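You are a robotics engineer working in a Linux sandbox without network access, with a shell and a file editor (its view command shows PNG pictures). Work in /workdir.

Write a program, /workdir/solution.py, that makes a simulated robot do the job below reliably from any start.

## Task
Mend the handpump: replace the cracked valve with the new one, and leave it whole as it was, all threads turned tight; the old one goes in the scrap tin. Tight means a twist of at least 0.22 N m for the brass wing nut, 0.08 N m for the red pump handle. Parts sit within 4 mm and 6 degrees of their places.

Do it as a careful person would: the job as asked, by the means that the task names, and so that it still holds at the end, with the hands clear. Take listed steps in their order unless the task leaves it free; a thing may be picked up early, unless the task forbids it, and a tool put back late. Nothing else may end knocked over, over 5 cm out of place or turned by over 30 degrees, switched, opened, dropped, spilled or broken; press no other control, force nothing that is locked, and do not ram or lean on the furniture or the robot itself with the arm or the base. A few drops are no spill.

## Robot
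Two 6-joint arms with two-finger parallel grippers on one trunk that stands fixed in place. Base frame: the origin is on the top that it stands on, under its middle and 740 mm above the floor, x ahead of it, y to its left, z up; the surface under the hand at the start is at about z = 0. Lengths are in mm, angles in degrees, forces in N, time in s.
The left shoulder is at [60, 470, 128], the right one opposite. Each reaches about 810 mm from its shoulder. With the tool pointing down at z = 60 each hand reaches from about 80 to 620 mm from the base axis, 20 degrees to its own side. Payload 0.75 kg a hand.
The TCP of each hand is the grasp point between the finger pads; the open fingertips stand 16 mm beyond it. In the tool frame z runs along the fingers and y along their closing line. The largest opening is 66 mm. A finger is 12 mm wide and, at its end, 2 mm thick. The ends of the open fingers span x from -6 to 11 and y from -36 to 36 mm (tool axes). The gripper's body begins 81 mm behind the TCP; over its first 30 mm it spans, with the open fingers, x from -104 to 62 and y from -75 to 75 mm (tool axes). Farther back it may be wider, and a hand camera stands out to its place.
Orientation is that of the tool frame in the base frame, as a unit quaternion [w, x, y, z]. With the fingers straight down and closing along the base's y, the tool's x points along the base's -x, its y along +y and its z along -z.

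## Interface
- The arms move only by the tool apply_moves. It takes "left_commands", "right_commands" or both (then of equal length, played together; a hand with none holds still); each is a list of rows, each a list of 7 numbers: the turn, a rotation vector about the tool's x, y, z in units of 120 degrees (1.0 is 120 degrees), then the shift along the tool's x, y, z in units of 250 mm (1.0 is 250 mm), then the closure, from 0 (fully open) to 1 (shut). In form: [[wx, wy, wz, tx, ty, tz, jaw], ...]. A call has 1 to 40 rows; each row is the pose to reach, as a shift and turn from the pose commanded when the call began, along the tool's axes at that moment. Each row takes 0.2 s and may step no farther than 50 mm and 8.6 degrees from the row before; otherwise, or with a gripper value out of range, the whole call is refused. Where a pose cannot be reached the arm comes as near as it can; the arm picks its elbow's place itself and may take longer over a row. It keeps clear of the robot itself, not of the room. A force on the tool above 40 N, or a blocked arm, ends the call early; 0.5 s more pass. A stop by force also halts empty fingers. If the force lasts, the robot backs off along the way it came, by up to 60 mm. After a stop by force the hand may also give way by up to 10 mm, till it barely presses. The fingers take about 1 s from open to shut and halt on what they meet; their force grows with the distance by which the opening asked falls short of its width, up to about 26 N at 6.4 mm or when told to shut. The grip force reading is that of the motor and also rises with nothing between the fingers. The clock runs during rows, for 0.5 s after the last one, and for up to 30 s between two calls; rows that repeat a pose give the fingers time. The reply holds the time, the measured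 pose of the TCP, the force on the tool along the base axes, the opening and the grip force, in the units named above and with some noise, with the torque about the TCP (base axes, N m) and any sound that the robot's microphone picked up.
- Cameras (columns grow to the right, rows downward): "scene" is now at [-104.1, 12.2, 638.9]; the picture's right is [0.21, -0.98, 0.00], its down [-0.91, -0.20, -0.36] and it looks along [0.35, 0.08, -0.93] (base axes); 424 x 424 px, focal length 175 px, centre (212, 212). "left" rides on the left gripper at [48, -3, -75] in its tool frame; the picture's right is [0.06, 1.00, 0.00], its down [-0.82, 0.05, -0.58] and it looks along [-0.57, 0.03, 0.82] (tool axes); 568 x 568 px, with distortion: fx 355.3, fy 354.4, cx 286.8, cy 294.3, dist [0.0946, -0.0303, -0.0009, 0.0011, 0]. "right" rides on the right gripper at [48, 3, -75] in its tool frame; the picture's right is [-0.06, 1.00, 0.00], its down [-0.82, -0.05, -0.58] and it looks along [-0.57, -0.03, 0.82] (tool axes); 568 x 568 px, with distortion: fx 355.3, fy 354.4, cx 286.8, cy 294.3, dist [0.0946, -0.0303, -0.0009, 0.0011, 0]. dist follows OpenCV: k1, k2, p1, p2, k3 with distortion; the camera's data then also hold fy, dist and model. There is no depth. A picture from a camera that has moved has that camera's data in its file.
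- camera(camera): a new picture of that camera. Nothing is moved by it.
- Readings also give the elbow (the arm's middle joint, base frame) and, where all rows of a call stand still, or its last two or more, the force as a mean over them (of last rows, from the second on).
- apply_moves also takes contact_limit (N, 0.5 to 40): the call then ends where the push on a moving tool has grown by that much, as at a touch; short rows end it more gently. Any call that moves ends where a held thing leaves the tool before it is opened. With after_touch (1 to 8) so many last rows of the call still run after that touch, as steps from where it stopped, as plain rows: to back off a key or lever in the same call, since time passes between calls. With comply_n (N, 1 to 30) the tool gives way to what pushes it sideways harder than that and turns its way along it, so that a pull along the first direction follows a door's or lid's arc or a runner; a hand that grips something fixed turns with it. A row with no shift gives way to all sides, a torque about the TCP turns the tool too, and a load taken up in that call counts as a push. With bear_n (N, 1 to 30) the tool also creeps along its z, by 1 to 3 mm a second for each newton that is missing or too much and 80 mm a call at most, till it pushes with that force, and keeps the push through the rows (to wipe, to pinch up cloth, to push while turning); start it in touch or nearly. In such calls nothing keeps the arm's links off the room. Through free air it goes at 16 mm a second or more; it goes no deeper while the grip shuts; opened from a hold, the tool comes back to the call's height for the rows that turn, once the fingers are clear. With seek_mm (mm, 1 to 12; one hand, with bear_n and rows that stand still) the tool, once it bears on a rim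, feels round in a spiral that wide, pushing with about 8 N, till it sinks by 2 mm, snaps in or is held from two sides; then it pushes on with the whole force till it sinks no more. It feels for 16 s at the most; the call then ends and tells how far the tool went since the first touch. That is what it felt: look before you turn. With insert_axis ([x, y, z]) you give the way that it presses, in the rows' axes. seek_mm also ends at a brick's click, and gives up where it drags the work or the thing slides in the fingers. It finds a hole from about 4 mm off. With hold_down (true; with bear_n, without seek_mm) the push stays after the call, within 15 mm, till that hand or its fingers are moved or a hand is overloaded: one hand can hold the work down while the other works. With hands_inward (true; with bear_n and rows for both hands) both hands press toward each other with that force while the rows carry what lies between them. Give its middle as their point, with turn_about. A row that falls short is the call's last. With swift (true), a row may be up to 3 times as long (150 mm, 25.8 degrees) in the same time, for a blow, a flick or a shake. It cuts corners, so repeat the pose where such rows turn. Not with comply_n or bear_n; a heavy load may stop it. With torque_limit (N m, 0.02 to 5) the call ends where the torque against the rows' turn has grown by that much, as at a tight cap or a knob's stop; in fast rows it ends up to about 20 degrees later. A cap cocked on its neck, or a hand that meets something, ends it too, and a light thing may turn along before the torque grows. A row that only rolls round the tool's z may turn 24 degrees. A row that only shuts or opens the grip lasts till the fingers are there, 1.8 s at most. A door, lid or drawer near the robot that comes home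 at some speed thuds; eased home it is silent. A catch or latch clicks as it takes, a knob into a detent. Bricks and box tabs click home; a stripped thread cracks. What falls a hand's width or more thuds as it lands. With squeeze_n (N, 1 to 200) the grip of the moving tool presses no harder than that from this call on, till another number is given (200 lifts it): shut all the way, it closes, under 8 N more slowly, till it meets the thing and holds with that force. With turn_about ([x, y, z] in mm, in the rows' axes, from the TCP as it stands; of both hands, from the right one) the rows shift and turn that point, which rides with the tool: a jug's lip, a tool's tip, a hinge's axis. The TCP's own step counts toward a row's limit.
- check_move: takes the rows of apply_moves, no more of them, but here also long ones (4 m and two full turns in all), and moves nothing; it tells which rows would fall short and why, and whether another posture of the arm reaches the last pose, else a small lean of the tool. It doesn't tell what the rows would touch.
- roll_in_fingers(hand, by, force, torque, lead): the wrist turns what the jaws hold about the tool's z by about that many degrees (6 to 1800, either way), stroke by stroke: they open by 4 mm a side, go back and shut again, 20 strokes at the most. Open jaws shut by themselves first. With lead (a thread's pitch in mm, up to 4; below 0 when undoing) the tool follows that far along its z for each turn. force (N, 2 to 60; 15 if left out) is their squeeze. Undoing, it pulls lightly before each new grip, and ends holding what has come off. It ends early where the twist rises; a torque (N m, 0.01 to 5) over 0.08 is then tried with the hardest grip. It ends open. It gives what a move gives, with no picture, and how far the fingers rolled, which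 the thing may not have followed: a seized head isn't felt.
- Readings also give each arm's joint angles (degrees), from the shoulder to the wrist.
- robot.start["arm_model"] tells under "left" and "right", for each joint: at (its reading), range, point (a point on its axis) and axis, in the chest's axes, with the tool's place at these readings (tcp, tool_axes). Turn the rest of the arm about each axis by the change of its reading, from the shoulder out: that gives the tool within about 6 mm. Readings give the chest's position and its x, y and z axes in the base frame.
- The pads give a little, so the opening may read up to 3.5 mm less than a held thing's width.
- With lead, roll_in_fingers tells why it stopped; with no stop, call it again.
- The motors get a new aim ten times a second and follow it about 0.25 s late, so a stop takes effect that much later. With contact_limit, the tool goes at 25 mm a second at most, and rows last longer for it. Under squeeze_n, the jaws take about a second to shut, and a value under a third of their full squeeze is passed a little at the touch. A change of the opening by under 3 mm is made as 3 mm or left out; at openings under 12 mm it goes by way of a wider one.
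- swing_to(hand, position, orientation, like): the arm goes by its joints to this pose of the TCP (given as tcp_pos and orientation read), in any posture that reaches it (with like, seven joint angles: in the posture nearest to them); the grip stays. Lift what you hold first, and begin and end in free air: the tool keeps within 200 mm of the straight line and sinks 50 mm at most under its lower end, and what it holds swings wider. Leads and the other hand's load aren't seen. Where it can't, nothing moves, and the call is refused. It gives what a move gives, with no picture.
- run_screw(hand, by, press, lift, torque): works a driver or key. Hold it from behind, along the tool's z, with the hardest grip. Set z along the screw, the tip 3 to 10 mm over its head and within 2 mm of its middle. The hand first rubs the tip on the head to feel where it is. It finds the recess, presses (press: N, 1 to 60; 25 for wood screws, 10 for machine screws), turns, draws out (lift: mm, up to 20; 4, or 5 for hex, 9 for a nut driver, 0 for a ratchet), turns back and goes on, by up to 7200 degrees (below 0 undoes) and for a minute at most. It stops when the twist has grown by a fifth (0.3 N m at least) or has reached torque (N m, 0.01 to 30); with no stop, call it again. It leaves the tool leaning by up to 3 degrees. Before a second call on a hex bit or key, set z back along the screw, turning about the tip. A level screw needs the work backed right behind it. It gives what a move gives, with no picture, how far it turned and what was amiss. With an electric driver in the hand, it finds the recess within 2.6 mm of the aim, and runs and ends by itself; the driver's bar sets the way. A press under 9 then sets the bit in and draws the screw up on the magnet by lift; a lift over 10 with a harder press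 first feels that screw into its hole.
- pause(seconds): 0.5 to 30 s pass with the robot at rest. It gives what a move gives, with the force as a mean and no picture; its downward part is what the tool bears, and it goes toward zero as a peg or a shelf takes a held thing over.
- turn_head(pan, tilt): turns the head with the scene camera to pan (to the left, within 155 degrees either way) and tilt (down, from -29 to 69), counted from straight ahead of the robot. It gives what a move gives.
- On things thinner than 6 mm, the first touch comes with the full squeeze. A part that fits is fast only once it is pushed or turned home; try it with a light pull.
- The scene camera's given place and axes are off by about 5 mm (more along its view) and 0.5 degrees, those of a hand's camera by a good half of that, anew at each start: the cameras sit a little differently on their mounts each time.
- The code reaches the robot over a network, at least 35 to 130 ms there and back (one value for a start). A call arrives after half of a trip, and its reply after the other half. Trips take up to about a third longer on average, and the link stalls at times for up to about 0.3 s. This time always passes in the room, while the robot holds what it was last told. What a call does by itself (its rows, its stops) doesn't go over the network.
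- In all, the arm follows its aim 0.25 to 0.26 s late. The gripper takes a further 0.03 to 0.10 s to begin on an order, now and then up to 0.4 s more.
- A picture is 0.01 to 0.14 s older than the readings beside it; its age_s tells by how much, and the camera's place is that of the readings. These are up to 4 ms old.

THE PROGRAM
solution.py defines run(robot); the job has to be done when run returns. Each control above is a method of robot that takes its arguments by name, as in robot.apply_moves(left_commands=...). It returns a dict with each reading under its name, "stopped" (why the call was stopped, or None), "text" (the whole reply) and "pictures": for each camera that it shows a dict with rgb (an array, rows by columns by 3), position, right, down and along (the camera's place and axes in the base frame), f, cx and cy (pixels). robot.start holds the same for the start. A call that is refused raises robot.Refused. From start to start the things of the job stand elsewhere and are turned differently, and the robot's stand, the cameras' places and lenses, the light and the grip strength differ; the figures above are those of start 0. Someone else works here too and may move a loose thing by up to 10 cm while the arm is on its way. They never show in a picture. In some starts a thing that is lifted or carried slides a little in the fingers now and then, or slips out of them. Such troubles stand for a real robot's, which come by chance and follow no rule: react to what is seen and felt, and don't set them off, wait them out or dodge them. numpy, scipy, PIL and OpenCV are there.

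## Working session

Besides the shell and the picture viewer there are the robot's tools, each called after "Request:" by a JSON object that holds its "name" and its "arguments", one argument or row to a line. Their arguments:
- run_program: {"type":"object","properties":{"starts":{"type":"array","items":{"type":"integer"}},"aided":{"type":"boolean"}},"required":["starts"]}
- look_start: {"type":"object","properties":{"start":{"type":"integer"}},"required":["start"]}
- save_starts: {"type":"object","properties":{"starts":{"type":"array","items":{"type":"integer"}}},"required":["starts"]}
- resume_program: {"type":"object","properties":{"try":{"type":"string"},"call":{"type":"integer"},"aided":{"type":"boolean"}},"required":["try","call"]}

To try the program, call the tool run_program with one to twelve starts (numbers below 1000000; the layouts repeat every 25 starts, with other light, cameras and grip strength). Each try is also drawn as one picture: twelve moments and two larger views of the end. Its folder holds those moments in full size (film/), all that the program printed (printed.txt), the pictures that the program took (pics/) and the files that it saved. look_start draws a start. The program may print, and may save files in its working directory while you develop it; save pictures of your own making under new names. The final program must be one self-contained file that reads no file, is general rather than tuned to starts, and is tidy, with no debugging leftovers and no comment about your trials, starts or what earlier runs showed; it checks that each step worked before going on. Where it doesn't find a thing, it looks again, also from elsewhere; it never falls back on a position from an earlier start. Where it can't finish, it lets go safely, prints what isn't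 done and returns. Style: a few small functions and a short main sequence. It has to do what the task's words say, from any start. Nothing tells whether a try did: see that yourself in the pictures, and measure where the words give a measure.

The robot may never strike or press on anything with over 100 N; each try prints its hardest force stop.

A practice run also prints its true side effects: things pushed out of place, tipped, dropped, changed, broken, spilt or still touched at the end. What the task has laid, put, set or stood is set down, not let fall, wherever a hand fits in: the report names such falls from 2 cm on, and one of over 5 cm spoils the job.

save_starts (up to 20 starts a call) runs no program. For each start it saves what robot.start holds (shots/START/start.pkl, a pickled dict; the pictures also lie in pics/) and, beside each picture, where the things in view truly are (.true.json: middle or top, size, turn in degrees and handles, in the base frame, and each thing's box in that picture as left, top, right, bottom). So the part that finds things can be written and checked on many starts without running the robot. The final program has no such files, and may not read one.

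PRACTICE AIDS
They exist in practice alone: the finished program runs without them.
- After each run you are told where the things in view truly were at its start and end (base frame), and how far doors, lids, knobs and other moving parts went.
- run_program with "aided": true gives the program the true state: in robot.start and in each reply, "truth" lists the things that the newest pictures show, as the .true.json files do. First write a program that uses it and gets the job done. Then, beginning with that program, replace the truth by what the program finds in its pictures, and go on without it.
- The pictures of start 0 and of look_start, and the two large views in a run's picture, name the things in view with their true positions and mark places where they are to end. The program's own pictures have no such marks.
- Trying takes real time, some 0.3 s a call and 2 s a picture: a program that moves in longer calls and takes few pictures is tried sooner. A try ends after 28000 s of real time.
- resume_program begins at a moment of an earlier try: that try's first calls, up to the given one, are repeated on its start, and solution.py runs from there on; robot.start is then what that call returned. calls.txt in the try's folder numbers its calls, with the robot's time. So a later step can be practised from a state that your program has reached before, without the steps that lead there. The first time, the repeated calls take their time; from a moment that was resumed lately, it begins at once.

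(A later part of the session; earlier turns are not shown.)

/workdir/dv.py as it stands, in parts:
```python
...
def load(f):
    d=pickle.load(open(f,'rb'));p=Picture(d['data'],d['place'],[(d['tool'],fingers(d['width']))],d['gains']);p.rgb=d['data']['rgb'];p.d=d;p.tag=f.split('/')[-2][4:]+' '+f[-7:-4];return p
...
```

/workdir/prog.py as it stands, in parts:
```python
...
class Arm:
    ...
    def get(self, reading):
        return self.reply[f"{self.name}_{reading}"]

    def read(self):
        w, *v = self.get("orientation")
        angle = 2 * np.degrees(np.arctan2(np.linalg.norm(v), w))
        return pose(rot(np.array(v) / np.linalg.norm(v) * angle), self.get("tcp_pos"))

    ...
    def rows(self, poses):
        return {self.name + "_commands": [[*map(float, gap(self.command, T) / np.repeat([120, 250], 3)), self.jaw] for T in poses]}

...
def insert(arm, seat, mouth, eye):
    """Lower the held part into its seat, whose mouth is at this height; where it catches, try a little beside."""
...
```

```bash
cd /workdir; python3 st.py 36 59 c end D | cut -c1-300 | head -20
```

```text
3110.8 c2563 CHECKPOINT c
3121 l gap0.2 seen53 T-125/147 side59 w16.8 29:-125,17:-125,25:-125,17:-125,10:-125,6:-125,36:-125,87:-127,37:-127,90:-128,69:-128,96:-129,52:-130,97:-130,57:-131,84:-131,89:-131,60:-132,93:-132,53:-132,89:-132,87:-133,46:-133,89:
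3171 l gap0.3 seen37 T-142/147 side43 w16.8 24:-142,30:-142,25:-142,17:-142,14:-142,8:-142,29:-142,92:-142,51:-143,96:-143,65:-143,90:-143,62:-144,91:-144,68:-144,82:-144,88:-144,56:-145,85:-145,85:-145,82:-145,84:-146,82:-146,82:
3218 l gap0.4 seen31 T-149/147 side37 w16.8 29:-149,31:-149,25:-149,20:-149,11:-149,4:-149,25:-149,84:-149,90:-149,96:-149,60:-150,89:-150,72:-150,90:-150,75:-150,92:-151,56:-151,95:-151,66:-151,91:-151,65:-152,103:-152,71:-152,10
3271 l gap0.5 seen22 T-158/147 side29 w16.8 27:-158,24:-158,27:-158,21:-158,14:-158,6:-158,22:-158,86:-158,67:-158,96:-158,56:-158,96:-158,72:-159,94:-159,67:-159,85:-159,88:-159,78:-160,96:-160,68:-160,102:-160,84:-160,101:-161,8
3302.7 c2761 CHECKPOINT d
3318 r gap-0.2 seen20 T-159/147 side-70 w38.9  ->p[-1 s14 M0.09 w3.9
3333 r gap-0.3 seen21 T-159/147 side-69 w38.9 STOP( (right hand): the hel s-1 M0.45 T-159/147)  ->p[ s-1 M0.45 w6.2
3349 r gap0.6 seen20 T-159/147 side-70 w38.9  ->p[ s7 M-0.26 w16.0
3362 r gap-0.5 seen20 T-159/147 side-69 w38.9  ->p[-1 s13 M0.15 w3.6
3376 r gap0.4 seen22 T-159/147 side-68 w38.9  ->p[ s13 M0.24 w4.2
3390 r gap-0.4 seen20 T-160/147 side-71 w38.9  ->p[ s10 M-0.05 w15.1
3396.3 c2831 CHECKPOINT e
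```

View /workdir/runs/036_start62/film.png

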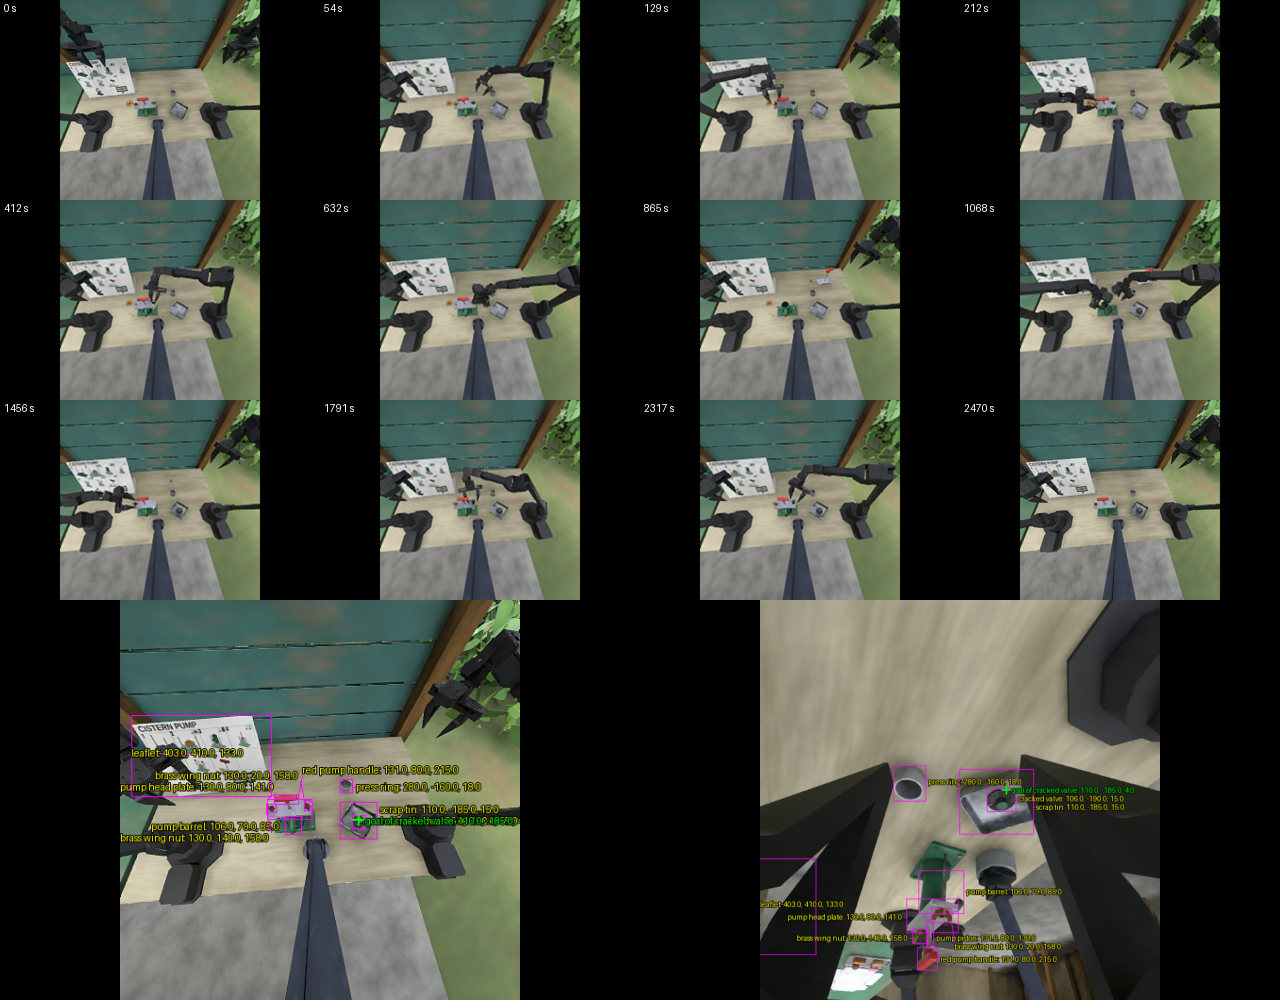

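```bash
cd /workdir; for s in 59 62; do echo == $s; python3 - <<EOF
import subprocess,re
src=open('st.py').read().replace('x[:230]','x[:420]')
import sys;sys.argv=['st','36','$s','11','c' if $s==59 else '12','D','-12']
exec(src)
EOF
done
```

```text
== 59
2745 r gap0.4 seen30 T-150/147 side-53 w38.6 41:-150,29:-151,29:-151,42:-151,29:-151,42:-151,31:-151,46:-151,36:-151,-26:-151,45:-151,46:-151,14:-151,53:-151,26:-151,58:-151,28:-152,57:-152,28:-152,42:-152,0:-152,51:-152,41:-152,29:-152,38:-152,22:-152,35:-152,25:-152,28:-152,-7:-152,8:-152,13:-152,0:-152, ->0.93 s-83 M-0.09 w36.4
2786 r gap0.4 seen30 T-152/147 side-54 w38.6 50:-152,34:-152,28:-152,45:-152,33:-152,30:-153,33:-153,26:-153,34:-153,26:-153,39:-153,29:-153,41:-153,31:-153,47:-153,40:-153,33:-153,24:-153,49:-153,27:-153,47:-153,29:-153,59:-154,37:-154,28:-154,45:-154,32:-154,42:-154,30:-154,38:-154,32:-154,37:-154,30:-154,16:-154,21:-154,13:-154,9:-154,9:-154, ->0.93 s-82 M0.09 w36.7
2832 r gap0.4 seen26 T-154/147 side-57 w38.6 35:-154,17:-154,39:-154,28:-154,36:-154,34:-154,32:-154,41:-154,31:-155,46:-155,25:-155,53:-155,43:-155,-3:-155,52:-155,26:-155,53:-155,26:-155,57:-155,41:-155,22:-155,45:-156,22:-156,-9:-156,18:-156,14:-156,20:-156,20:-156,12:-156,11:-156, ->0.96 s-83 M0.08 w37.0
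2863.4 c2323 STEP right strokes 0
2880 l gap0.4 seen84 T-94/147 side84 w16.8  ->p[ s95 M-0.03 w16.5
2893 l gap0.4 seen86 T-94/147 side86 w16.8  ->p[ s95 M0.03 w16.5
2914 r gap-0.1 seen25 T-156/147 side-59 w38.6 37:-156,8:-156,31:-156,38:-156,-25:-156,44:-156,26:-156,38:-156,32:-156,50:-156,26:-156,55:-156,44:-156,32:-156,57:-156,27:-156,57:-157,48:-157,31:-157,45:-157,32:-157,44:-157,37:-157,33:-157,30:-157,9:-157,24:-157,26:-157,20:-157,15:-157, ->0.96 s-82 M0.07 w37.0
2954 r gap-0.1 seen23 T-157/147 side-62 w38.6 30:-157,42:-157,20:-157,40:-157,29:-157,46:-157,34:-157,32:-157,49:-158,27:-158,52:-158,45:-158,35:-158,29:-158,47:-158,33:-158,31:-158,53:-158,44:-158,31:-158,48:-158,31:-158,47:-158,33:-159,30:-159,40:-159,36:-159,0:-159,28:-159,19:-159,28:-159, ->0.96 s-82 M0.13 w38.4
2995 r gap0.2 seen22 T-159/147 side-62 w38.6 39:-159,36:-159,8:-159,34:-159,11:-159,37:-159,33:-159,12:-159,40:-159,35:-159,25:-159,46:-159,35:-159,-1:-159,46:-159,33:-159,34:-159,30:-159,50:-159,32:-159,51:-159,31:-159,56:-159,45:-160,35:-160,44:-160, ->1.07 s-75 M0.25 w38.6
3022.3 c2471 STEP right strokes 3
3041 l gap0.1 seen85 T-94/147 side91 w16.8 22:-94,24:-94,21:-94,20:-94,20:-94,14:-94,18:-94,14:-94,8:-94,12:-94,42:-95,19:-95,58:-95,25:-95,51:-96,25:-96,55:-98,35:-98,55:-99,31:-99,54:-100,44:-101,19:-101,58:-102,29:-102,34:-103,63:-104,35:-105,61:-106,55:-106,30:-106,67:-108,47:-108,39:-108,20:-108,74:-109,37:-110,32:-110,70:-111,35:-111,71:-112,38:-112,36:-112,34:-112,72:-113,47:-113,39:-114,33:-114,78:-115,59:-11
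3110.8 c2563 STEP left strokes 1
== 62
2157 r gap0.4 seen30 T-150/147 side-53 w38.6 40:-150,15:-150,32:-150,39:-151,-7:-151,39:-151,20:-151,40:-151,38:-151,24:-151,42:-151,21:-151,47:-151,22:-151,44:-152,33:-152,40:-152,24:-152,46:-152,21:-152,43:-152,19:-152,45:-153,23:-153,33:-153,35:-153,33:-153,22:-153,-15:-153,4:-153,-3:-153,4:-153, ->0.63 s-83 M-0.05 w36.6
2194 r gap0.1 seen27 T-153/147 side-57 w38.6 33:-153,18:-153,34:-153,24:-153,39:-153,29:-153,44:-153,24:-153,43:-154,24:-154,47:-154,21:-154,45:-154,25:-154,50:-154,24:-154,44:-155,38:-155,8:-155,42:-155,20:-155,36:-155,11:-155,32:-155,28:-155,30:-155,-22:-155,5:-155,-5:-155, ->0.67 s-82 M-0.06 w36.9
2229 r gap0.0 seen24 T-155/147 side-59 w38.6 33:-155,18:-155,34:-155,21:-155,38:-155,23:-155,43:-156,36:-156,22:-156,39:-156,26:-156,47:-156,31:-156,30:-156,51:-156,25:-157,42:-157,18:-157,42:-157,28:-157,35:-157,4:-157,28:-157,28:-157,26:-157,22:-157,18:-157, ->0.89 s-82 M0.05 w38.2
2262 r gap-0.2 seen23 T-157/147 side-61 w38.6 31:-157,37:-157,-21:-157,34:-157,-29:-157,40:-157,28:-157,40:-158,16:-158,42:-158,-7:-158,48:-158,7:-158,42:-158,-12:-158,41:-158,28:-158,43:-158,16:-158,40:-158,19:-159,21:-159,25:-159,25:-159,27:-159, ->0.56 s-83 M0.21 w38.4
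2295 r gap0.0 seen21 T-159/147 side-63 w38.6 31:-159,32:-159,39:-159,24:-159,38:-159,27:-159,40:-159,23:-159,50:-159,27:-159,48:-160,29:-160,46:-160,42:-160,23:-160,40:-160,32:-160,42:-160,24:-160,35:-160,20:-160,30:-160,30:-160, ->0.85 s-82 M0.19 w38.4
2317.2 c1927 STEP right strokes 0
2333 l gap0.5 seen84 T-95/147 side84 w16.8  ->p[ s95 M-0.05 w16.5
2345 l gap0.5 seen86 T-95/147 side86 w16.8  ->p[ s95 M-0.01 w16.7
2366 r gap1.3 seen19 T-160/147 side8 w16.5 10:-160,7:-160,6:-160,19:-160,27:-160,31:-161,41:-161,25:-161,66:-161,27:-161,73:-161,33:-161,29:-162,79:-163,37:-163,35:-163,35:-163, ->1.07 s-11 M0.32 w16.3
2383.2 c1984 STEP right strokes 1
2399 l gap0.4 seen86 T-95/147 side92 w16.7 2:-96,18:-97,22:-99,17:-99,14:-101,20:-102,18:-103,16:-104,18:-106,17:-108,17:-108,3:-108,11:-108,31:-108,37:-108,28:-108,53:-108,30:-108,56:-109,27:-109,56:-110,30:-110,60:-111,36:-112,30:-112,59:-113,32:-113,63:-114,42:-114,35:-115,64:-116,37:-116,40:-116,34:-116,66:-117,38:-117,28:-118,65:-119,42:-119,31:-119,68:-120,32:-120,68:-121,40:-121,34:-121,71:-123,39:-123,34:-123
2450.2 c2058 STEP left strokes 1
```

```bash
cd /workdir; for s in 53 55 56; do echo == $s; grep -a "STEP\|TROUBLE" runs/036_start$s/log.txt | cut -c1-150; done; python3 - <<EOF
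src=open('st.py').read().replace('x[:230]','x[:300]')
import sys;sys.argv=['st','36','53','11','12','D','-14']
exec(src)
EOF
```

```text
== 53
1031.3 c757 STEP yaw off 1.67
1062.2 c784 STEP valve yaw 0.00
2262.9 c1848 STEP right strokes 0
2510.0 c2101 STEP right strokes 6
2574.9 c2173 STEP left strokes 1
== 55
 955.4 c718 STEP yaw off -0.38
 988.5 c750 STEP valve yaw 0.00
== 56
 967.9 c696 STEP yaw off -0.03
 993.0 c718 STEP valve yaw 60.00
2222 r gap-0.1 seen35 T-146/147 side-49 w38.1 34:-146,32:-146,49:-146,35:-146,38:-146,29:-146,48:-146,34:-147,10:-147,45:-147,27:-147,17:-147,37:-147,26:-147,42:-147,36:-147,23:-147,46:-147,32:-147,47:-148,29:-148,48:-148,29:-148,46:-148,44:-148,34:-148,33:-148,47:-148,33:-148,43:-148,29:-148,43:-14
2262.9 c1848 STEP right strokes 0
2279 l gap0.4 seen83 T-97/147 side82 w16.6  ->p[ s95 M0.1 w16.6
2291 l gap0.3 seen83 T-97/147 side83 w16.6  ->p[ s95 M-0.02 w16.3
2311 r gap-0.5 seen29 T-151/147 side-55 w38.5 30:-151,37:-151,25:-151,43:-151,23:-151,44:-151,32:-151,40:-151,41:-151,26:-152,43:-152,28:-152,51:-152,34:-152,14:-152,51:-152,39:-152,14:-152,48:-152,27:-152,46:-152,24:-152,30:-152,27:-152,29:-152,10:-152,23:-152,18:-152,2:-152,-4:-152, ->0.93 s-83 M-
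2349 r gap-0.3 seen29 T-152/147 side-55 w38.5 35:-152,23:-152,34:-152,33:-152,39:-152,25:-152,44:-152,8:-152,45:-153,29:-153,47:-153,50:-153,27:-153,48:-153,26:-153,54:-153,10:-153,59:-153,14:-153,39:-153,38:-154,1:-154,41:-154,36:-154,29:-154,38:-154,22:-154,37:-154,14:-154,-19:-154,16:-154,10:-154
2387 r gap-0.5 seen26 T-154/147 side-58 w38.5 38:-154,27:-154,33:-154,37:-154,33:-154,40:-154,8:-154,43:-154,24:-154,49:-154,31:-154,43:-154,16:-155,51:-155,23:-155,52:-155,30:-155,48:-155,37:-155,32:-155,35:-155,29:-155,33:-155,24:-155,25:-155,5:-155,9:-155,6:-155, ->0.96 s-83 M0.08 w37.0
2421 r gap-0.1 seen25 T-155/147 side-59 w38.5 41:-155,28:-155,40:-155,23:-155,38:-155,35:-155,17:-155,48:-155,5:-155,48:-155,30:-156,54:-156,31:-156,52:-156,47:-156,14:-156,61:-156,24:-156,28:-156,44:-156,40:-156,23:-156,36:-156,-9:-156,36:-157,-19:-156,13:-156,19:-156,18:-156,12:-156, ->0.89 s-82 M
2457 r gap-0.1 seen24 T-156/147 side-60 w38.5 35:-156,26:-156,35:-156,32:-156,43:-157,27:-157,41:-157,32:-157,46:-157,9:-157,47:-157,16:-157,52:-157,23:-157,53:-157,33:-157,46:-157,30:-157,39:-157,33:-157,39:-157,34:-158,22:-158,36:-158,27:-158,26:-158,27:-158,16:-158,-5:-158, ->0.96 s-83 M-0.01 w37
2491 r gap-0.2 seen22 T-158/147 side-62 w38.5 35:-158,17:-158,35:-158,21:-158,46:-158,29:-158,51:-158,32:-158,52:-158,44:-158,35:-158,31:-158,49:-158,17:-158,53:-158,35:-158,34:-158,41:-159, ->1.00 s-72 M0.37 w38.9
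2510.0 c2101 STEP right strokes 6
2525 l gap0.5 seen83 T-96/147 side89 w16.6 23:-97,24:-97,20:-97,23:-97,20:-97,18:-97,18:-97,16:-97,9:-97,-2:-97,31:-97,39:-97,31:-97,48:-98,29:-98,52:-99,21:-99,56:-100,21:-100,57:-102,38:-102,25:-102,56:-103,29:-103,59:-104,15:-104,60:-105,34:-106,60:-107,33:-107,60:-108,29:-108,63:-110,43:-110,31:
2574.9 c2173 STEP left strokes 1
2574.9 c2173 CHECKPOINT end
```

```bash
cd /workdir; python3 - <<'EOF'
import pickle,glob,sys
sys.path.insert(0,'.')
import prog
for s in (53,55,56,57,62,54):
    print('==',s);last=None
    for f in sorted(glob.glob('runs/036_start%d/p[0-9]*.pkl'%s)):
        d=pickle.load(open(f,'rb'))
        for t in d['truth']:
            if 'valve' in t['name'] and abs(t['centre'][0]-130)<8 and abs(t['centre'][1]-80)<8 and t['centre'][2]<40:
                k={a:b for a,b in t.items() if a not in('box','boxes','px')}
                key=(t['name'],tuple(t['centre']),t['yaw'])
                if key!=last: print(f[-8:],str(k)[:330])
                last=key
EOF
```

```text
== 53
== 55
== 56
== 57
== 62
== 54
```

```bash
cd /workdir; python3 - <<'EOF'
import pickle,glob,sys
sys.path.insert(0,'.')
import prog
for s in (53,55,57):
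    print('==',s);last={}
    for f in sorted(glob.glob('runs/036_start%d/p[0-9]*.pkl'%s)):
        d=pickle.load(open(f,'rb'))
        for t in d['truth']:
            if 'valve' in t['name']:
                key=(tuple(t['centre']),t['yaw'])
                if key!=last.get(t['name']) and t['centre'][2]<45: print(f[-8:],str(t)[:300])
                last[t['name']]=key
EOF
grep -a "CHECKPOINT 6" -A14 runs/036_start55/log.txt | cut -c1-220
```

```text
== 53
p001.pkl {'name': 'new valve', 'centre': [39.0, 303.0, 11.0], 'size': [56.0, 56.0, 21.0], 'yaw': 21.0, 'tilt': 0, 'foot_top_z': [0.0, 21.0]}
p099.pkl {'name': 'cracked valve', 'centre': [130.0, 80.0, 41.0], 'size': [56.0, 56.0, 21.0], 'yaw': -90.0, 'tilt': 0, 'foot_top_z': [30.0, 51.0]}
p100.pkl {'name': 'cracked valve', 'centre': [330.0, -74.0, 11.0], 'size': [56.0, 56.0, 21.0], 'yaw': 49.0, 'tilt': 0, 'foot_top_z': [0.0, 21.0]}
p103.pkl {'name': 'cracked valve', 'centre': [118.0, -202.0, 15.0], 'size': [56.0, 56.0, 21.0], 'yaw': 6.0, 'tilt': 0, 'foot_top_z': [4.0, 25.0]}
p105.pkl {'name': 'new valve', 'centre': [209.0, 206.0, 11.0], 'size': [56.0, 56.0, 21.0], 'yaw': 62.0, 'tilt': 0, 'foot_top_z': [0.0, 21.0]}
p109.pkl {'name': 'new valve', 'centre': [131.0, 78.0, 41.0], 'size': [56.0, 56.0, 21.0], 'yaw': -90.0, 'tilt': 0, 'foot_top_z': [30.0, 51.0]}
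p120.pkl {'name': 'new valve', 'centre': [131.0, 78.0, 40.0], 'size': [56.0, 56.0, 21.0], 'yaw': -90.0, 'tilt': 0, 'foot_top_z': [30.0, 51.0]}
p121.pkl {'name': 'new valve', 'centre': [131.0, 79.0, 40.0], 'size': [56.0, 56.0, 21.0], 'yaw': -90.0, 'tilt': 0, 'foot_top_z': [30.0, 51.0]}
p151.pkl {'name': 'new valve', 'centre': [131.0, 79.0, 41.0], 'size': [56.0, 56.0, 21.0], 'yaw': -90.0, 'tilt': 0, 'foot_top_z': [30.0, 51.0]}
p176.pkl {'name': 'new valve', 'centre': [131.0, 78.0, 41.0], 'size': [56.0, 56.0, 21.0], 'yaw': -90.0, 'tilt': 0, 'foot_top_z': [30.0, 51.0]}
p180.pkl {'name': 'new valve', 'centre': [131.0, 79.0, 41.0], 'size': [56.0, 56.0, 21.0], 'yaw': -90.0, 'tilt': 0, 'foot_top_z': [30.0, 51.0]}
p181.pkl {'name': 'new valve', 'centre': [131.0, 79.0, 40.0], 'size': [56.0, 56.0, 21.0], 'yaw': -90.0, 'tilt': 0, 'foot_top_z': [30.0, 51.0]}
== 55
p001.pkl {'name': 'new valve', 'centre': [7.0, 229.0, 11.0], 'size': [56.0, 56.0, 21.0], 'yaw': -55.0, 'tilt': 0, 'foot_top_z': [0.0, 21.0]}
p101.pkl {'name': 'cracked valve', 'centre': [130.0, 80.0, 41.0], 'size': [56.0, 56.0, 21.0], 'yaw': -90.0, 'tilt': 0, 'foot_top_z': [30.0, 51.0]}
p102.pkl {'name': 'cracked valve', 'centre': [323.0, -86.0, 11.0], 'size': [56.0, 56.0, 21.0], 'yaw': 55.0, 'tilt': 0, 'foot_top_z': [0.0, 21.0]}
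p107.pkl {'name': 'cracked valve', 'centre': [130.0, 80.0, 41.0], 'size': [56.0, 56.0, 21.0], 'yaw': -90.0, 'tilt': 0, 'foot_top_z': [30.0, 51.0]}
== 57
p001.pkl {'name': 'new valve', 'centre': [161.0, 278.0, 11.0], 'size': [56.0, 56.0, 21.0], 'yaw': 22.0, 'tilt': 0, 'foot_top_z': [0.0, 21.0]}
p102.pkl {'name': 'cracked valve', 'centre': [130.0, 80.0, 41.0], 'size': [56.0, 56.0, 21.0], 'yaw': -90.0, 'tilt': 0, 'foot_top_z': [30.0, 51.0]}
p103.pkl {'name': 'cracked valve', 'centre': [330.0, -78.0, 11.0], 'size': [56.0, 56.0, 21.0], 'yaw': 45.0, 'tilt': 0, 'foot_top_z': [0.0, 21.0]}
p108.pkl {'name': 'new valve', 'centre': [130.0, 78.0, 41.0], 'size': [56.0, 56.0, 21.0], 'yaw': -66.0, 'tilt': 0, 'foot_top_z': [30.0, 51.0]}
p113.pkl {'name': 'new valve', 'centre': [130.0, 78.0, 41.0], 'size': [56.0, 56.0, 21.0], 'yaw': -65.0, 'tilt': 0, 'foot_top_z': [30.0, 51.0]}
p120.pkl {'name': 'new valve', 'centre': [131.0, 78.0, 41.0], 'size': [56.0, 56.0, 21.0], 'yaw': -65.0, 'tilt': 0, 'foot_top_z': [30.0, 51.0]}
p121.pkl {'name': 'new valve', 'centre': [131.0, 79.0, 40.0], 'size': [56.0, 56.0, 21.0], 'yaw': -65.0, 'tilt': 0, 'foot_top_z': [30.0, 51.0]}
p150.pkl {'name': 'new valve', 'centre': [131.0, 79.0, 41.0], 'size': [56.0, 56.0, 21.0], 'yaw': -65.0, 'tilt': 0, 'foot_top_z': [30.0, 51.0]}
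p152.pkl {'name': 'new valve', 'centre': [131.0, 79.0, 41.0], 'size': [56.0, 56.0, 21.0], 'yaw': -64.0, 'tilt': 0, 'foot_top_z': [30.0, 51.0]}
 941.1 c704 CHECKPOINT 6
 941.1 c705 take cracked valve left 15.52 0 p[ 192.6 -163.4   25.8] side 145 lean 27
 949.5 c711 PIC 103 left
 949.5 c711 see cracked valve 0.94 [0.29 0.06 1.38 0.15 0.03 0.01] ([ 194.  -164.4    0.5] yaw 146.4 tilt 0.3) TRUE[valve [193, -166, 11] yaw 55.0 tilt 0 z [0.0, 21.0]]
 955.4 c718 grip cracked valve 20.50 [ 0.08 -0.23 -0.01 -1.3   1.2  -1.08] p[ 192.4 -163.3   28. ] side 145 lean 27 F[1.1, -2.7, -0.5] M[-0.02, -0.03, -0.02] w20.6/32.5 TRUE[valve [194, -166, 11] yaw 55.0 tilt 0 z [0.0, 
 955.4 c718 STEP yaw off -0.38
 967.6 c722 PIC 104 left
 967.6 c722 learn left 0.75 [-0.03  0.23  0.2  -0.14 -0.17  1.54]
 967.6 c722 see cracked valve 0.83 [ 0.19  0.17  0.11  0.32 -0.43 -0.45] ([-0.3 -0.6 55.5] yaw -0.0 tilt 0.4) TRUE[valve [-1, -1, 66] yaw -90.0 tilt 0 z [55.0, 77.0]]
 967.6 c722   line_up [ 0.38  0.15 -0.01 -0.33 -0.62 12.05]
 975.2 c732 PIC 105 left
 975.2 c732 learn left 0.74 [ 0.29  0.4   0.24  0.33 -0.38 -0.15]
 975.2 c732 see cracked valve 0.81 [ 0.06 -0.06 -0.32 -0.14  0.11  0.11] ([ 1.2  1.2 42.6] yaw -0.3 tilt 0.2) TRUE[valve [1, 1, 54] yaw -90.0 tilt 0 z [43.0, 64.0]]
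 975.2 c732   line_up [ 0.17  0.06 -0.29  1.17  1.2  -0.94]
 979.6 c738 PIC 106 left
```

```bash
cd /workdir; python3 - <<'EOF'
import pickle,glob,sys,os
sys.path.insert(0,'.')
import prog
for d0 in sorted(glob.glob('runs/03[1-6]_start*')):
    seq=[]
    for f in sorted(glob.glob(d0+'/p[0-9]*.pkl')):
        try: d=pickle.load(open(f,'rb'))
        except Exception: continue
        for t in d['truth']:
            if 'valve' in t['name'] and abs(t['centre'][0]-130)<8 and abs(t['centre'][1]-80)<8 and t['centre'][2]<43:
                k='%s(%d,%d,%d|%d)'%(t['name'][0],t['centre'][0]-130,t['centre'][1]-80,t['centre'][2],t['yaw'])
                if not seq or seq[-1]!=k: seq.append(k)
    print(d0[5:],' '.join(seq[:7]),'...',seq[-1:] )
EOF
```

```text
031_start0  ... []
031_start1 c(0,0,41|-90) n(0,0,41|-102) ... ['n(0,0,41|-102)']
031_start10 c(0,0,41|-90) n(-1,0,41|8) n(-1,-1,41|8) n(-1,-1,40|8) n(-1,0,41|9) n(-1,0,40|9) n(-1,0,41|9) ... ['n(-1,0,40|9)']
031_start13  ... []
031_start17  ... []
031_start2 c(0,0,41|-90) n(0,-1,41|-82) n(0,-2,41|-83) n(0,-1,41|-83) n(0,-1,40|-83) n(0,-1,40|-82) n(0,-1,40|-83) ... ['n(0,-1,40|-82)']
031_start21 c(0,0,41|-90) n(-1,-2,41|-151) n(-1,-1,41|-151) n(-1,0,41|-151) ... ['n(-1,0,41|-151)']
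031_start23 c(0,0,41|-90) n(-1,1,40|-122) n(-1,1,41|-122) n(-2,1,41|-122) ... ['n(-2,1,41|-122)']
031_start3  ... []
031_start4 c(0,0,41|-90) n(0,1,41|-106) n(-1,1,41|-106) ... ['n(-1,1,41|-106)']
031_start5  ... []
031_start9 c(0,0,41|-90) ... ['c(0,0,41|-90)']
032_start0  ... []
032_start13  ... []
032_start17  ... []
032_start23  ... []
032_start3  ... []
032_start4  ... []
032_start5  ... []
033_start31 c(0,0,41|-90) n(-1,2,41|127) n(-1,1,41|128) n(-1,1,40|128) n(-1,2,40|128) n(-1,2,41|128) n(-1,1,41|128) ... ['n(-1,2,40|128)']
033_start32 c(0,0,41|-90) n(0,0,41|-59) n(0,-1,41|-59) n(0,0,40|-59) n(1,0,40|-58) n(1,0,41|-58) n(1,0,40|-58) ... ['n(1,0,40|-58)']
033_start33 c(0,0,41|-90) n(-1,0,40|-165) n(-1,0,41|-165) n(-1,0,40|-165) n(0,1,40|-164) n(0,1,41|-164) n(-1,1,40|-164) ... ['n(-1,1,40|-164)']
033_start36 c(0,0,41|-90) n(0,-2,41|-165) n(-1,-1,41|-165) n(-1,-2,41|-165) n(-1,-2,40|-165) n(0,-2,41|-165) n(0,-1,40|-165) ... ['n(0,-1,40|-165)']
033_start37 c(0,0,41|-90) n(-1,-1,41|27) n(-1,-1,40|27) ... ['n(-1,-1,40|27)']
033_start39 c(0,0,41|-90) n(-1,-1,41|28) ... ['n(-1,-1,41|28)']
033_start40 c(0,0,41|-90) n(0,0,41|-106) ... ['n(0,0,41|-106)']
033_start41 c(0,0,41|-90) n(0,1,41|42) n(0,1,40|42) n(0,1,41|42) n(0,1,40|42) ... ['n(0,1,40|42)']
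033_start43 c(0,0,41|-90) n(0,0,41|26) n(0,0,40|26) n(0,0,41|26) n(1,0,40|26) n(1,1,40|26) n(1,1,41|26) ... ['n(1,1,40|26)']
033_start44 c(0,0,41|-90) n(-1,-1,41|78) n(-1,-2,41|78) ... ['n(-1,-2,41|78)']
033_start45  ... []
033_start47  ... []
034_start31  ... []
034_start40  ... []
035_start50  ... []
035_start51  ... []
035_start52 c(0,0,41|-90) ... ['c(0,0,41|-90)']
036_start53 c(0,0,41|-90) n(1,-2,41|-90) n(1,-2,40|-90) n(1,-1,40|-90) n(1,-1,41|-90) n(1,-2,41|-90) n(1,-1,41|-90) ... ['n(1,-1,40|-90)']
036_start54 c(0,0,41|-90) n(-2,0,41|-100) n(0,2,41|-97) n(1,2,41|-96) n(1,2,41|-95) n(0,2,41|-92) n(1,2,41|-92) ... ['n(1,2,41|-77)']
036_start55 c(0,0,41|-90) ... ['c(0,0,41|-90)']
036_start56 c(0,0,41|-90) c(0,-1,41|-30) c(-1,1,41|-30) ... ['c(-1,1,41|-30)']
036_start57 c(0,0,41|-90) n(0,-2,41|-66) n(0,-2,41|-65) n(1,-2,41|-65) n(1,-1,40|-65) n(1,-1,41|-65) n(1,-1,41|-64) ... ['n(1,-1,41|-64)']
036_start58 c(0,0,41|-90) n(-1,-1,41|-162) n(-1,-2,41|-163) n(-1,-2,41|-164) n(-1,-2,40|-164) n(0,-1,40|-163) n(0,-1,41|-163) ... ['n(0,-2,40|-162)']
036_start59 c(0,0,41|-90) n(0,0,41|-97) n(1,2,41|-97) n(1,2,41|-96) n(1,2,40|-96) n(1,2,41|-96) n(1,2,40|-96) ... ['n(1,2,40|-96)']
036_start60 c(0,0,41|-90) n(0,0,41|17) n(0,0,40|17) n(0,1,40|17) ... ['n(0,1,40|17)']
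036_start61 c(0,0,41|-90) n(0,1,41|-143) n(0,2,40|-143) n(0,2,41|-143) n(0,2,40|-143) n(0,2,41|-143) n(0,2,40|-143) ... ['n(0,2,41|-143)']
036_start62 c(0,0,41|-90) n(0,0,41|29) n(0,0,40|29) n(0,0,41|30) n(0,0,41|29) n(0,0,40|29) n(0,0,40|30) ... ['n(0,1,40|30)']
036_start63 c(0,0,41|-90) ... ['c(0,0,41|-90)']
036_start64 c(0,0,41|-90) n(0,1,41|29) n(0,-2,41|28) n(0,-1,41|28) n(0,-1,40|28) n(0,-1,41|29) n(0,-1,40|29) ... ['n(0,-1,40|28)']
```

```bash
cd /workdir; python3 - <<'EOF'
import pickle,glob,sys,os
sys.path.insert(0,'.')
import prog
for s in (53,55,56,57,62):
    d0='runs/036_start%d'%s;out=''
    for f in sorted(glob.glob(d0+'/p[0-9]*.pkl')):
        d=pickle.load(open(f,'rb'));c='.'
        for t in d['truth']:
            if 'valve' in t['name'] and abs(t['centre'][0]-130)<8 and abs(t['centre'][1]-80)<8 and t['centre'][2]<43: c=t['name'][0]
        out+=c
    print(s,out)
    print(' ',[l.split()[-1]+'@'+last for l,last in ((l,globals().__setitem__('L',l.split()[3]) if ' PIC ' in l else globals().get('L','0')) for l in open(d0+'/log.txt')) if 'CHECKPOINT' in l])
EOF
```

```text
53 ..................................................................................................c.........nnnnnnnnnnnnnnnnnnnnnnnnnnnnnnnnnnnnnnnnnnnnnnnnnnnnnnnnnnnnnnnnnnnnnnnnnnnnnnnnnnnnnnnnnnnnnnnnnnnnnnnn
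  ['0@25', '1@51', '2@92', '3@96', '4@98', '5@100', '6@103', '7@110', '8@116', '9@121', '10@123', '11@151', 'end@212']
55 ....................................................................................................c.....cc.cccc..................................................
  ['0@25', '1@51', '2@94', '3@98', '4@100', '6@102', '7@108', '8@115', '9@121', 'c@123', 'end@163']
56 ....................................................................................................c....cc.ccc......................................
  ['0@25', '1@51', '2@94', '3@98', '4@100', '6@102', '7@107', '8@113', '9@120', 'c@122', 'end@149']
57 .....................................................................................................c.....nnnnnnnnnnnnnnnnnnnnnnnnnnnnnnnnnnnnnnnnnnnnn
  ['0@25', '1@51', '2@95', '3@99', '4@101', '6@103', '7@109', '8@114', '9@121', 'c@123', 'end@152']
62 ................................................................................................c........nnnnnnnnnnnnnnnnnnnnnnnnnnnnnnnnnnnnnnnnnnnnnnnnnnnnnnnnnnnnnnnnnnnnnnnnnnnnnnnnnnnnnnnnnnnnnnnnnnnnnnnnnnnnn
  ['0@25', '1@51', '2@90', '3@94', '4@96', '5@98', '6@101', '7@107', '8@126', '9@132', '10@134', '11@163', '12@212']
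```

```bash
cd /workdir; python3 - <<'EOF'
import pickle,glob,sys,os
sys.path.insert(0,'.')
import prog
for s in (55,57):
    d0='runs/036_start%d'%s;rows={}
    fs=sorted(glob.glob(d0+'/p[0-9]*.pkl'))
    for i,f in enumerate(fs):
        d=pickle.load(open(f,'rb'))
        for t in d['truth']:
            r=rows.setdefault(t['name'],[0]*len(fs));r[i]+=1
    print(s)
    for k,r in rows.items(): print('%-16s'%k,''.join('.123'[x] for x in r))
print(open('runs/036_start57/calls.txt').read()[:300])
EOF
ls runs/036_start57 | grep -v pkl | head -30; ls runs/036_start57/pics | tail -4; grep -a SOUND runs/036_start5*/log.txt | head
```

```text
55
new valve        1111111111111111111111111111111111111111111111111111111111111111111111111111111111111111111111111111111111111111111111111111111111111111111111111111111111111111111
pump barrel      1111111111111111111111111111111111111111111111111111111111111111111111111111111111111111111111111111111111111111111111111111111111111111111111111111111111111111111
pump piston      11111111..11.1111111111111111111111111111111111111.111111111111111111111111111111111111111111.1111...11.............11111...111111111111111111111111111111111111111
pump head plate  1111111111111111111111111111111111111111111111111111111111111111111111111111111111111111111111111111111111111111111111111111111111111111111111111111111111111111111
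brass wing nut   2222222222222222222222222222222222222222222222222222222222222222222222222222222222222222222222222222222222222222222222222222222222222222222222222222222222222222222
red pump handle  1111111111111111111111111111111111111111111111111111111111111111111111111111111111111111111111111111111111111111111111111111111111111111111111111111111111111111111
cis scrap        1111111111111111111111111111111111111111111111111111111111111111111111111111111111111111111111111111111111111111111111111111111111111111111111111111111111111111111
leaflet          1111111111111111111111111111111111111111111111111111111111111111111111111111111111111111111111111111111111111111111111111111111111111111111111111111111111111111111
press ring       1111111111111111111111111111111111111111111111111111111111111111111111111111111111111111111111111111111111111111111111111111111111111111111111111111111111111111111
scrap tin        ...11111.....111111111111111111111111111111111111111111111111111111111111111111111111111111111111111111111111111111111111111111111111111111111111111111111111111111
cracked valve    ....................................................................................................11111111.1111..................................................
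57
new valve        11111111111111111111111111111111111111111111111111111111111111111111111111111111111111111111111111111111111111111111111111111111111111111111111111111111
pump barrel      11111111111111111111111111111111111111111111111111111111111111111111111111111111111111111111111111111111111111111111111111111111111111111111111111111111
pump piston      11111111111111111111111111111111111111111111111111111111111111111111111111111111111111111111111111111111111111111111111111111111111111111111111111111111
pump head plate  11111111111111111111111111111111111111111111111111111111111111111111111111111111111111111111111111111111111111111111111111111111111111111111111111111111
brass wing nut   22222222222222222222222222222222222222222222222222222222222222222222222222222222222222222222222222222222222222222222222222222222222222222222222222222222
red pump handle  11111111111111111111111111111111111111111111111111111111111111111111111111111111111111111111111111111111111111111111111111111111111111111111111111111111
cis scrap        11111111111111111111111111111111111111111111111111111111111111111111111111111111111111111111111111111111111111111111111111111111111111111111111111111111
leaflet          11111111111111111111111111111111111111111111111111111111111111111111111111111111111111111111111111111111111111111111111111111111111111111111111111111111
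scrap tin        1111111111111111111111111111111111111111111111111111111111111111111111111111111111111111111111111111111111111111111.....11111111111111111111111111111111
press ring       11111111111111111111111111111111111111111111111111111111111111111111111111111111111111111111111111111111111111111111111111111111111111111111111111111111
cracked valve    .....................................................................................................11...........11111111111111111111111111111111111111
1 4.4 s apply_moves
2 4.4 s camera
3 6.0 s apply_moves
4 6.0 s camera
5 8.4 s apply_moves
6 8.5 s camera
7 10.0 s apply_moves
8 10.0 s camera
9 11.7 s apply_moves
10 11.7 s camera
11 13.2 s apply_moves
12 13.3 s camera
13 15.8 s apply_moves
14 15.9 s camera
15 17.7 s apply_moves
16 17.8 s camera
17 
calls.txt
ck_0.pk
ck_1.pk
ck_2.pk
ck_3.pk
ck_4.pk
ck_6.pk
ck_7.pk
ck_8.pk
ck_9.pk
ck_c.pk
ck_end.pk
film
film.png
log.txt
paths.pk
pics
printed.txt
solution.py
988_left.json
988_left.png
999_left.json
999_left.png
```

```bash
cd /workdir; ./lg 36 63 "." 210 6 end | head -50
```

```text
961.5 c740 CHECKPOINT 6
968.5 c743 take new valve left -19.85 72 p[-91.2 33.5 24.2] side 42 lean 47
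990.6 c748 PIC 103 left
990.6 c748 see new valve 0.88 [-0.39 -0.08 2.51 0.16 -2.58 1.46] ([-95.2 27.1 1.6] yaw 4.6 t0.4) T[valve [-95, 29, 11] yaw 136.0 t0 z [0.0, 21.0]]
997.0 c756 TROUBLE the left hand leans on something p[-94.7 28.2 30.9] side 42 lean 48 F[-17.0, -8.4, 12.4] w39.8/0.0
997.0 c757 take new valve left -16.77 72 p[-90.4 27.3 26.1] side 2 lean 42
1012.7 c758 STOP  3 (left hand): the force on the tool passed its limit at 40 N  p[-95.7 29.8 39.4] side 40 lean 47 F[0.2, 0.1, 1.0] w39.8/0.1 
1012.7 c758 TROUBLE the left hand met something p[-95.7 29.8 39.4] side 40 lean 47 F[0.2, 0.1, 1.0] w39.8/0.1
1012.7 c759 take new valve left -16.77 72 p[-90.4 27.3 26.1] side 2 lean 42
1028.9 c760 STOP  3 (left hand): the force on the tool passed its limit at 46 N  p[-96.3 31.6 39. ] side 38 lean 46 F[-5.3, -0.5, -0.1] w39.8/0.1 
1028.9 c760 TROUBLE the left hand met something p[-96.3 31.6 39. ] side 38 lean 46 F[-5.3, -0.5, -0.1] w39.8/0.1
1028.9 c761 take new valve left -16.77 72 p[-90.4 27.3 26.1] side 2 lean 42
1044.3 c762 STOP  2 (left hand): the force on the tool passed its limit at 46 N  p[-96.3 31.7 38.8] side 39 lean 46 F[-5.8, -0.8, -0.8] w39.8/0.0 
1044.3 c762 TROUBLE the left hand met something p[-96.3 31.7 38.8] side 39 lean 46 F[-5.8, -0.8, -0.8] w39.8/0.0
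1044.3 c763 take new valve left -16.77 72 p[-90.4 27.3 26.1] side 2 lean 42
1059.5 c764 STOP  3 (left hand): the force on the tool passed its limit at 45 N  p[-96.4 32.4 38.7] side 38 lean 46 F[-5.8, 0.5, -0.9] w39.8/0.1 
1059.5 c764 TROUBLE the left hand met something p[-96.4 32.4 38.7] side 38 lean 46 F[-5.8, 0.5, -0.9] w39.8/0.1
1059.5 c765 take new valve left -16.77 72 p[-90.4 27.3 26.1] side 2 lean 42
1074.4 c766 STOP  3 (left hand): the force on the tool passed its limit at 45 N  p[-96.8 32.6 39.4] side 38 lean 46 F[0.2, -0.7, 1.1] w39.8/0.0 
1074.4 c766 TROUBLE the left hand met something p[-96.8 32.6 39.4] side 38 lean 46 F[0.2, -0.7, 1.1] w39.8/0.0
1074.4 c766 GAVE UP Traceback (most recent call last):
persist(bench, *to_do[0][1:])
~~~~~~~^^^^^^^^^^^^^^^^^^^^^^
return step(arm, bench, *arguments)
take(arm, bench, bench.new)
~~~~^^^^^^^^^^^^^^^^^^^^^^^
if pick_up(hand, bench, part, hold) and goals:
~~~~~~~^^^^^^^^^^^^^^^^^^^^^^^^^
arm.rise()
~~~~~~~~^^
self.move(top, mm=9 if self.load else 15)
~~~~~~~~~^^^^^^^^^^^^^^^^^^^^^^^^^^^^^^^^
self.follow(path[1:])
~~~~~~~~~~~^^^^^^^^^^
r=_follow(s,path,*a,**k);PATHS.append((s.name,NOW['n'],s.get('grip_width'),np.array(path),s.here(),s.joints(),s.get('force'),s.solve(s.command,s.joints()),s.way.copy(),s.weight(s.joints()),r));return r
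<run_path>.Trouble: the left hand met something
1075.3 c767 STOP  2 (left hand): the force on the tool passed its limit at 47 N  p[-97.5 33.5 39.7] side 38 lean 46 F[-4.6, -0.5, -0.3] w39.8/0.0 
1075.3 c767 END real 1834.95
```

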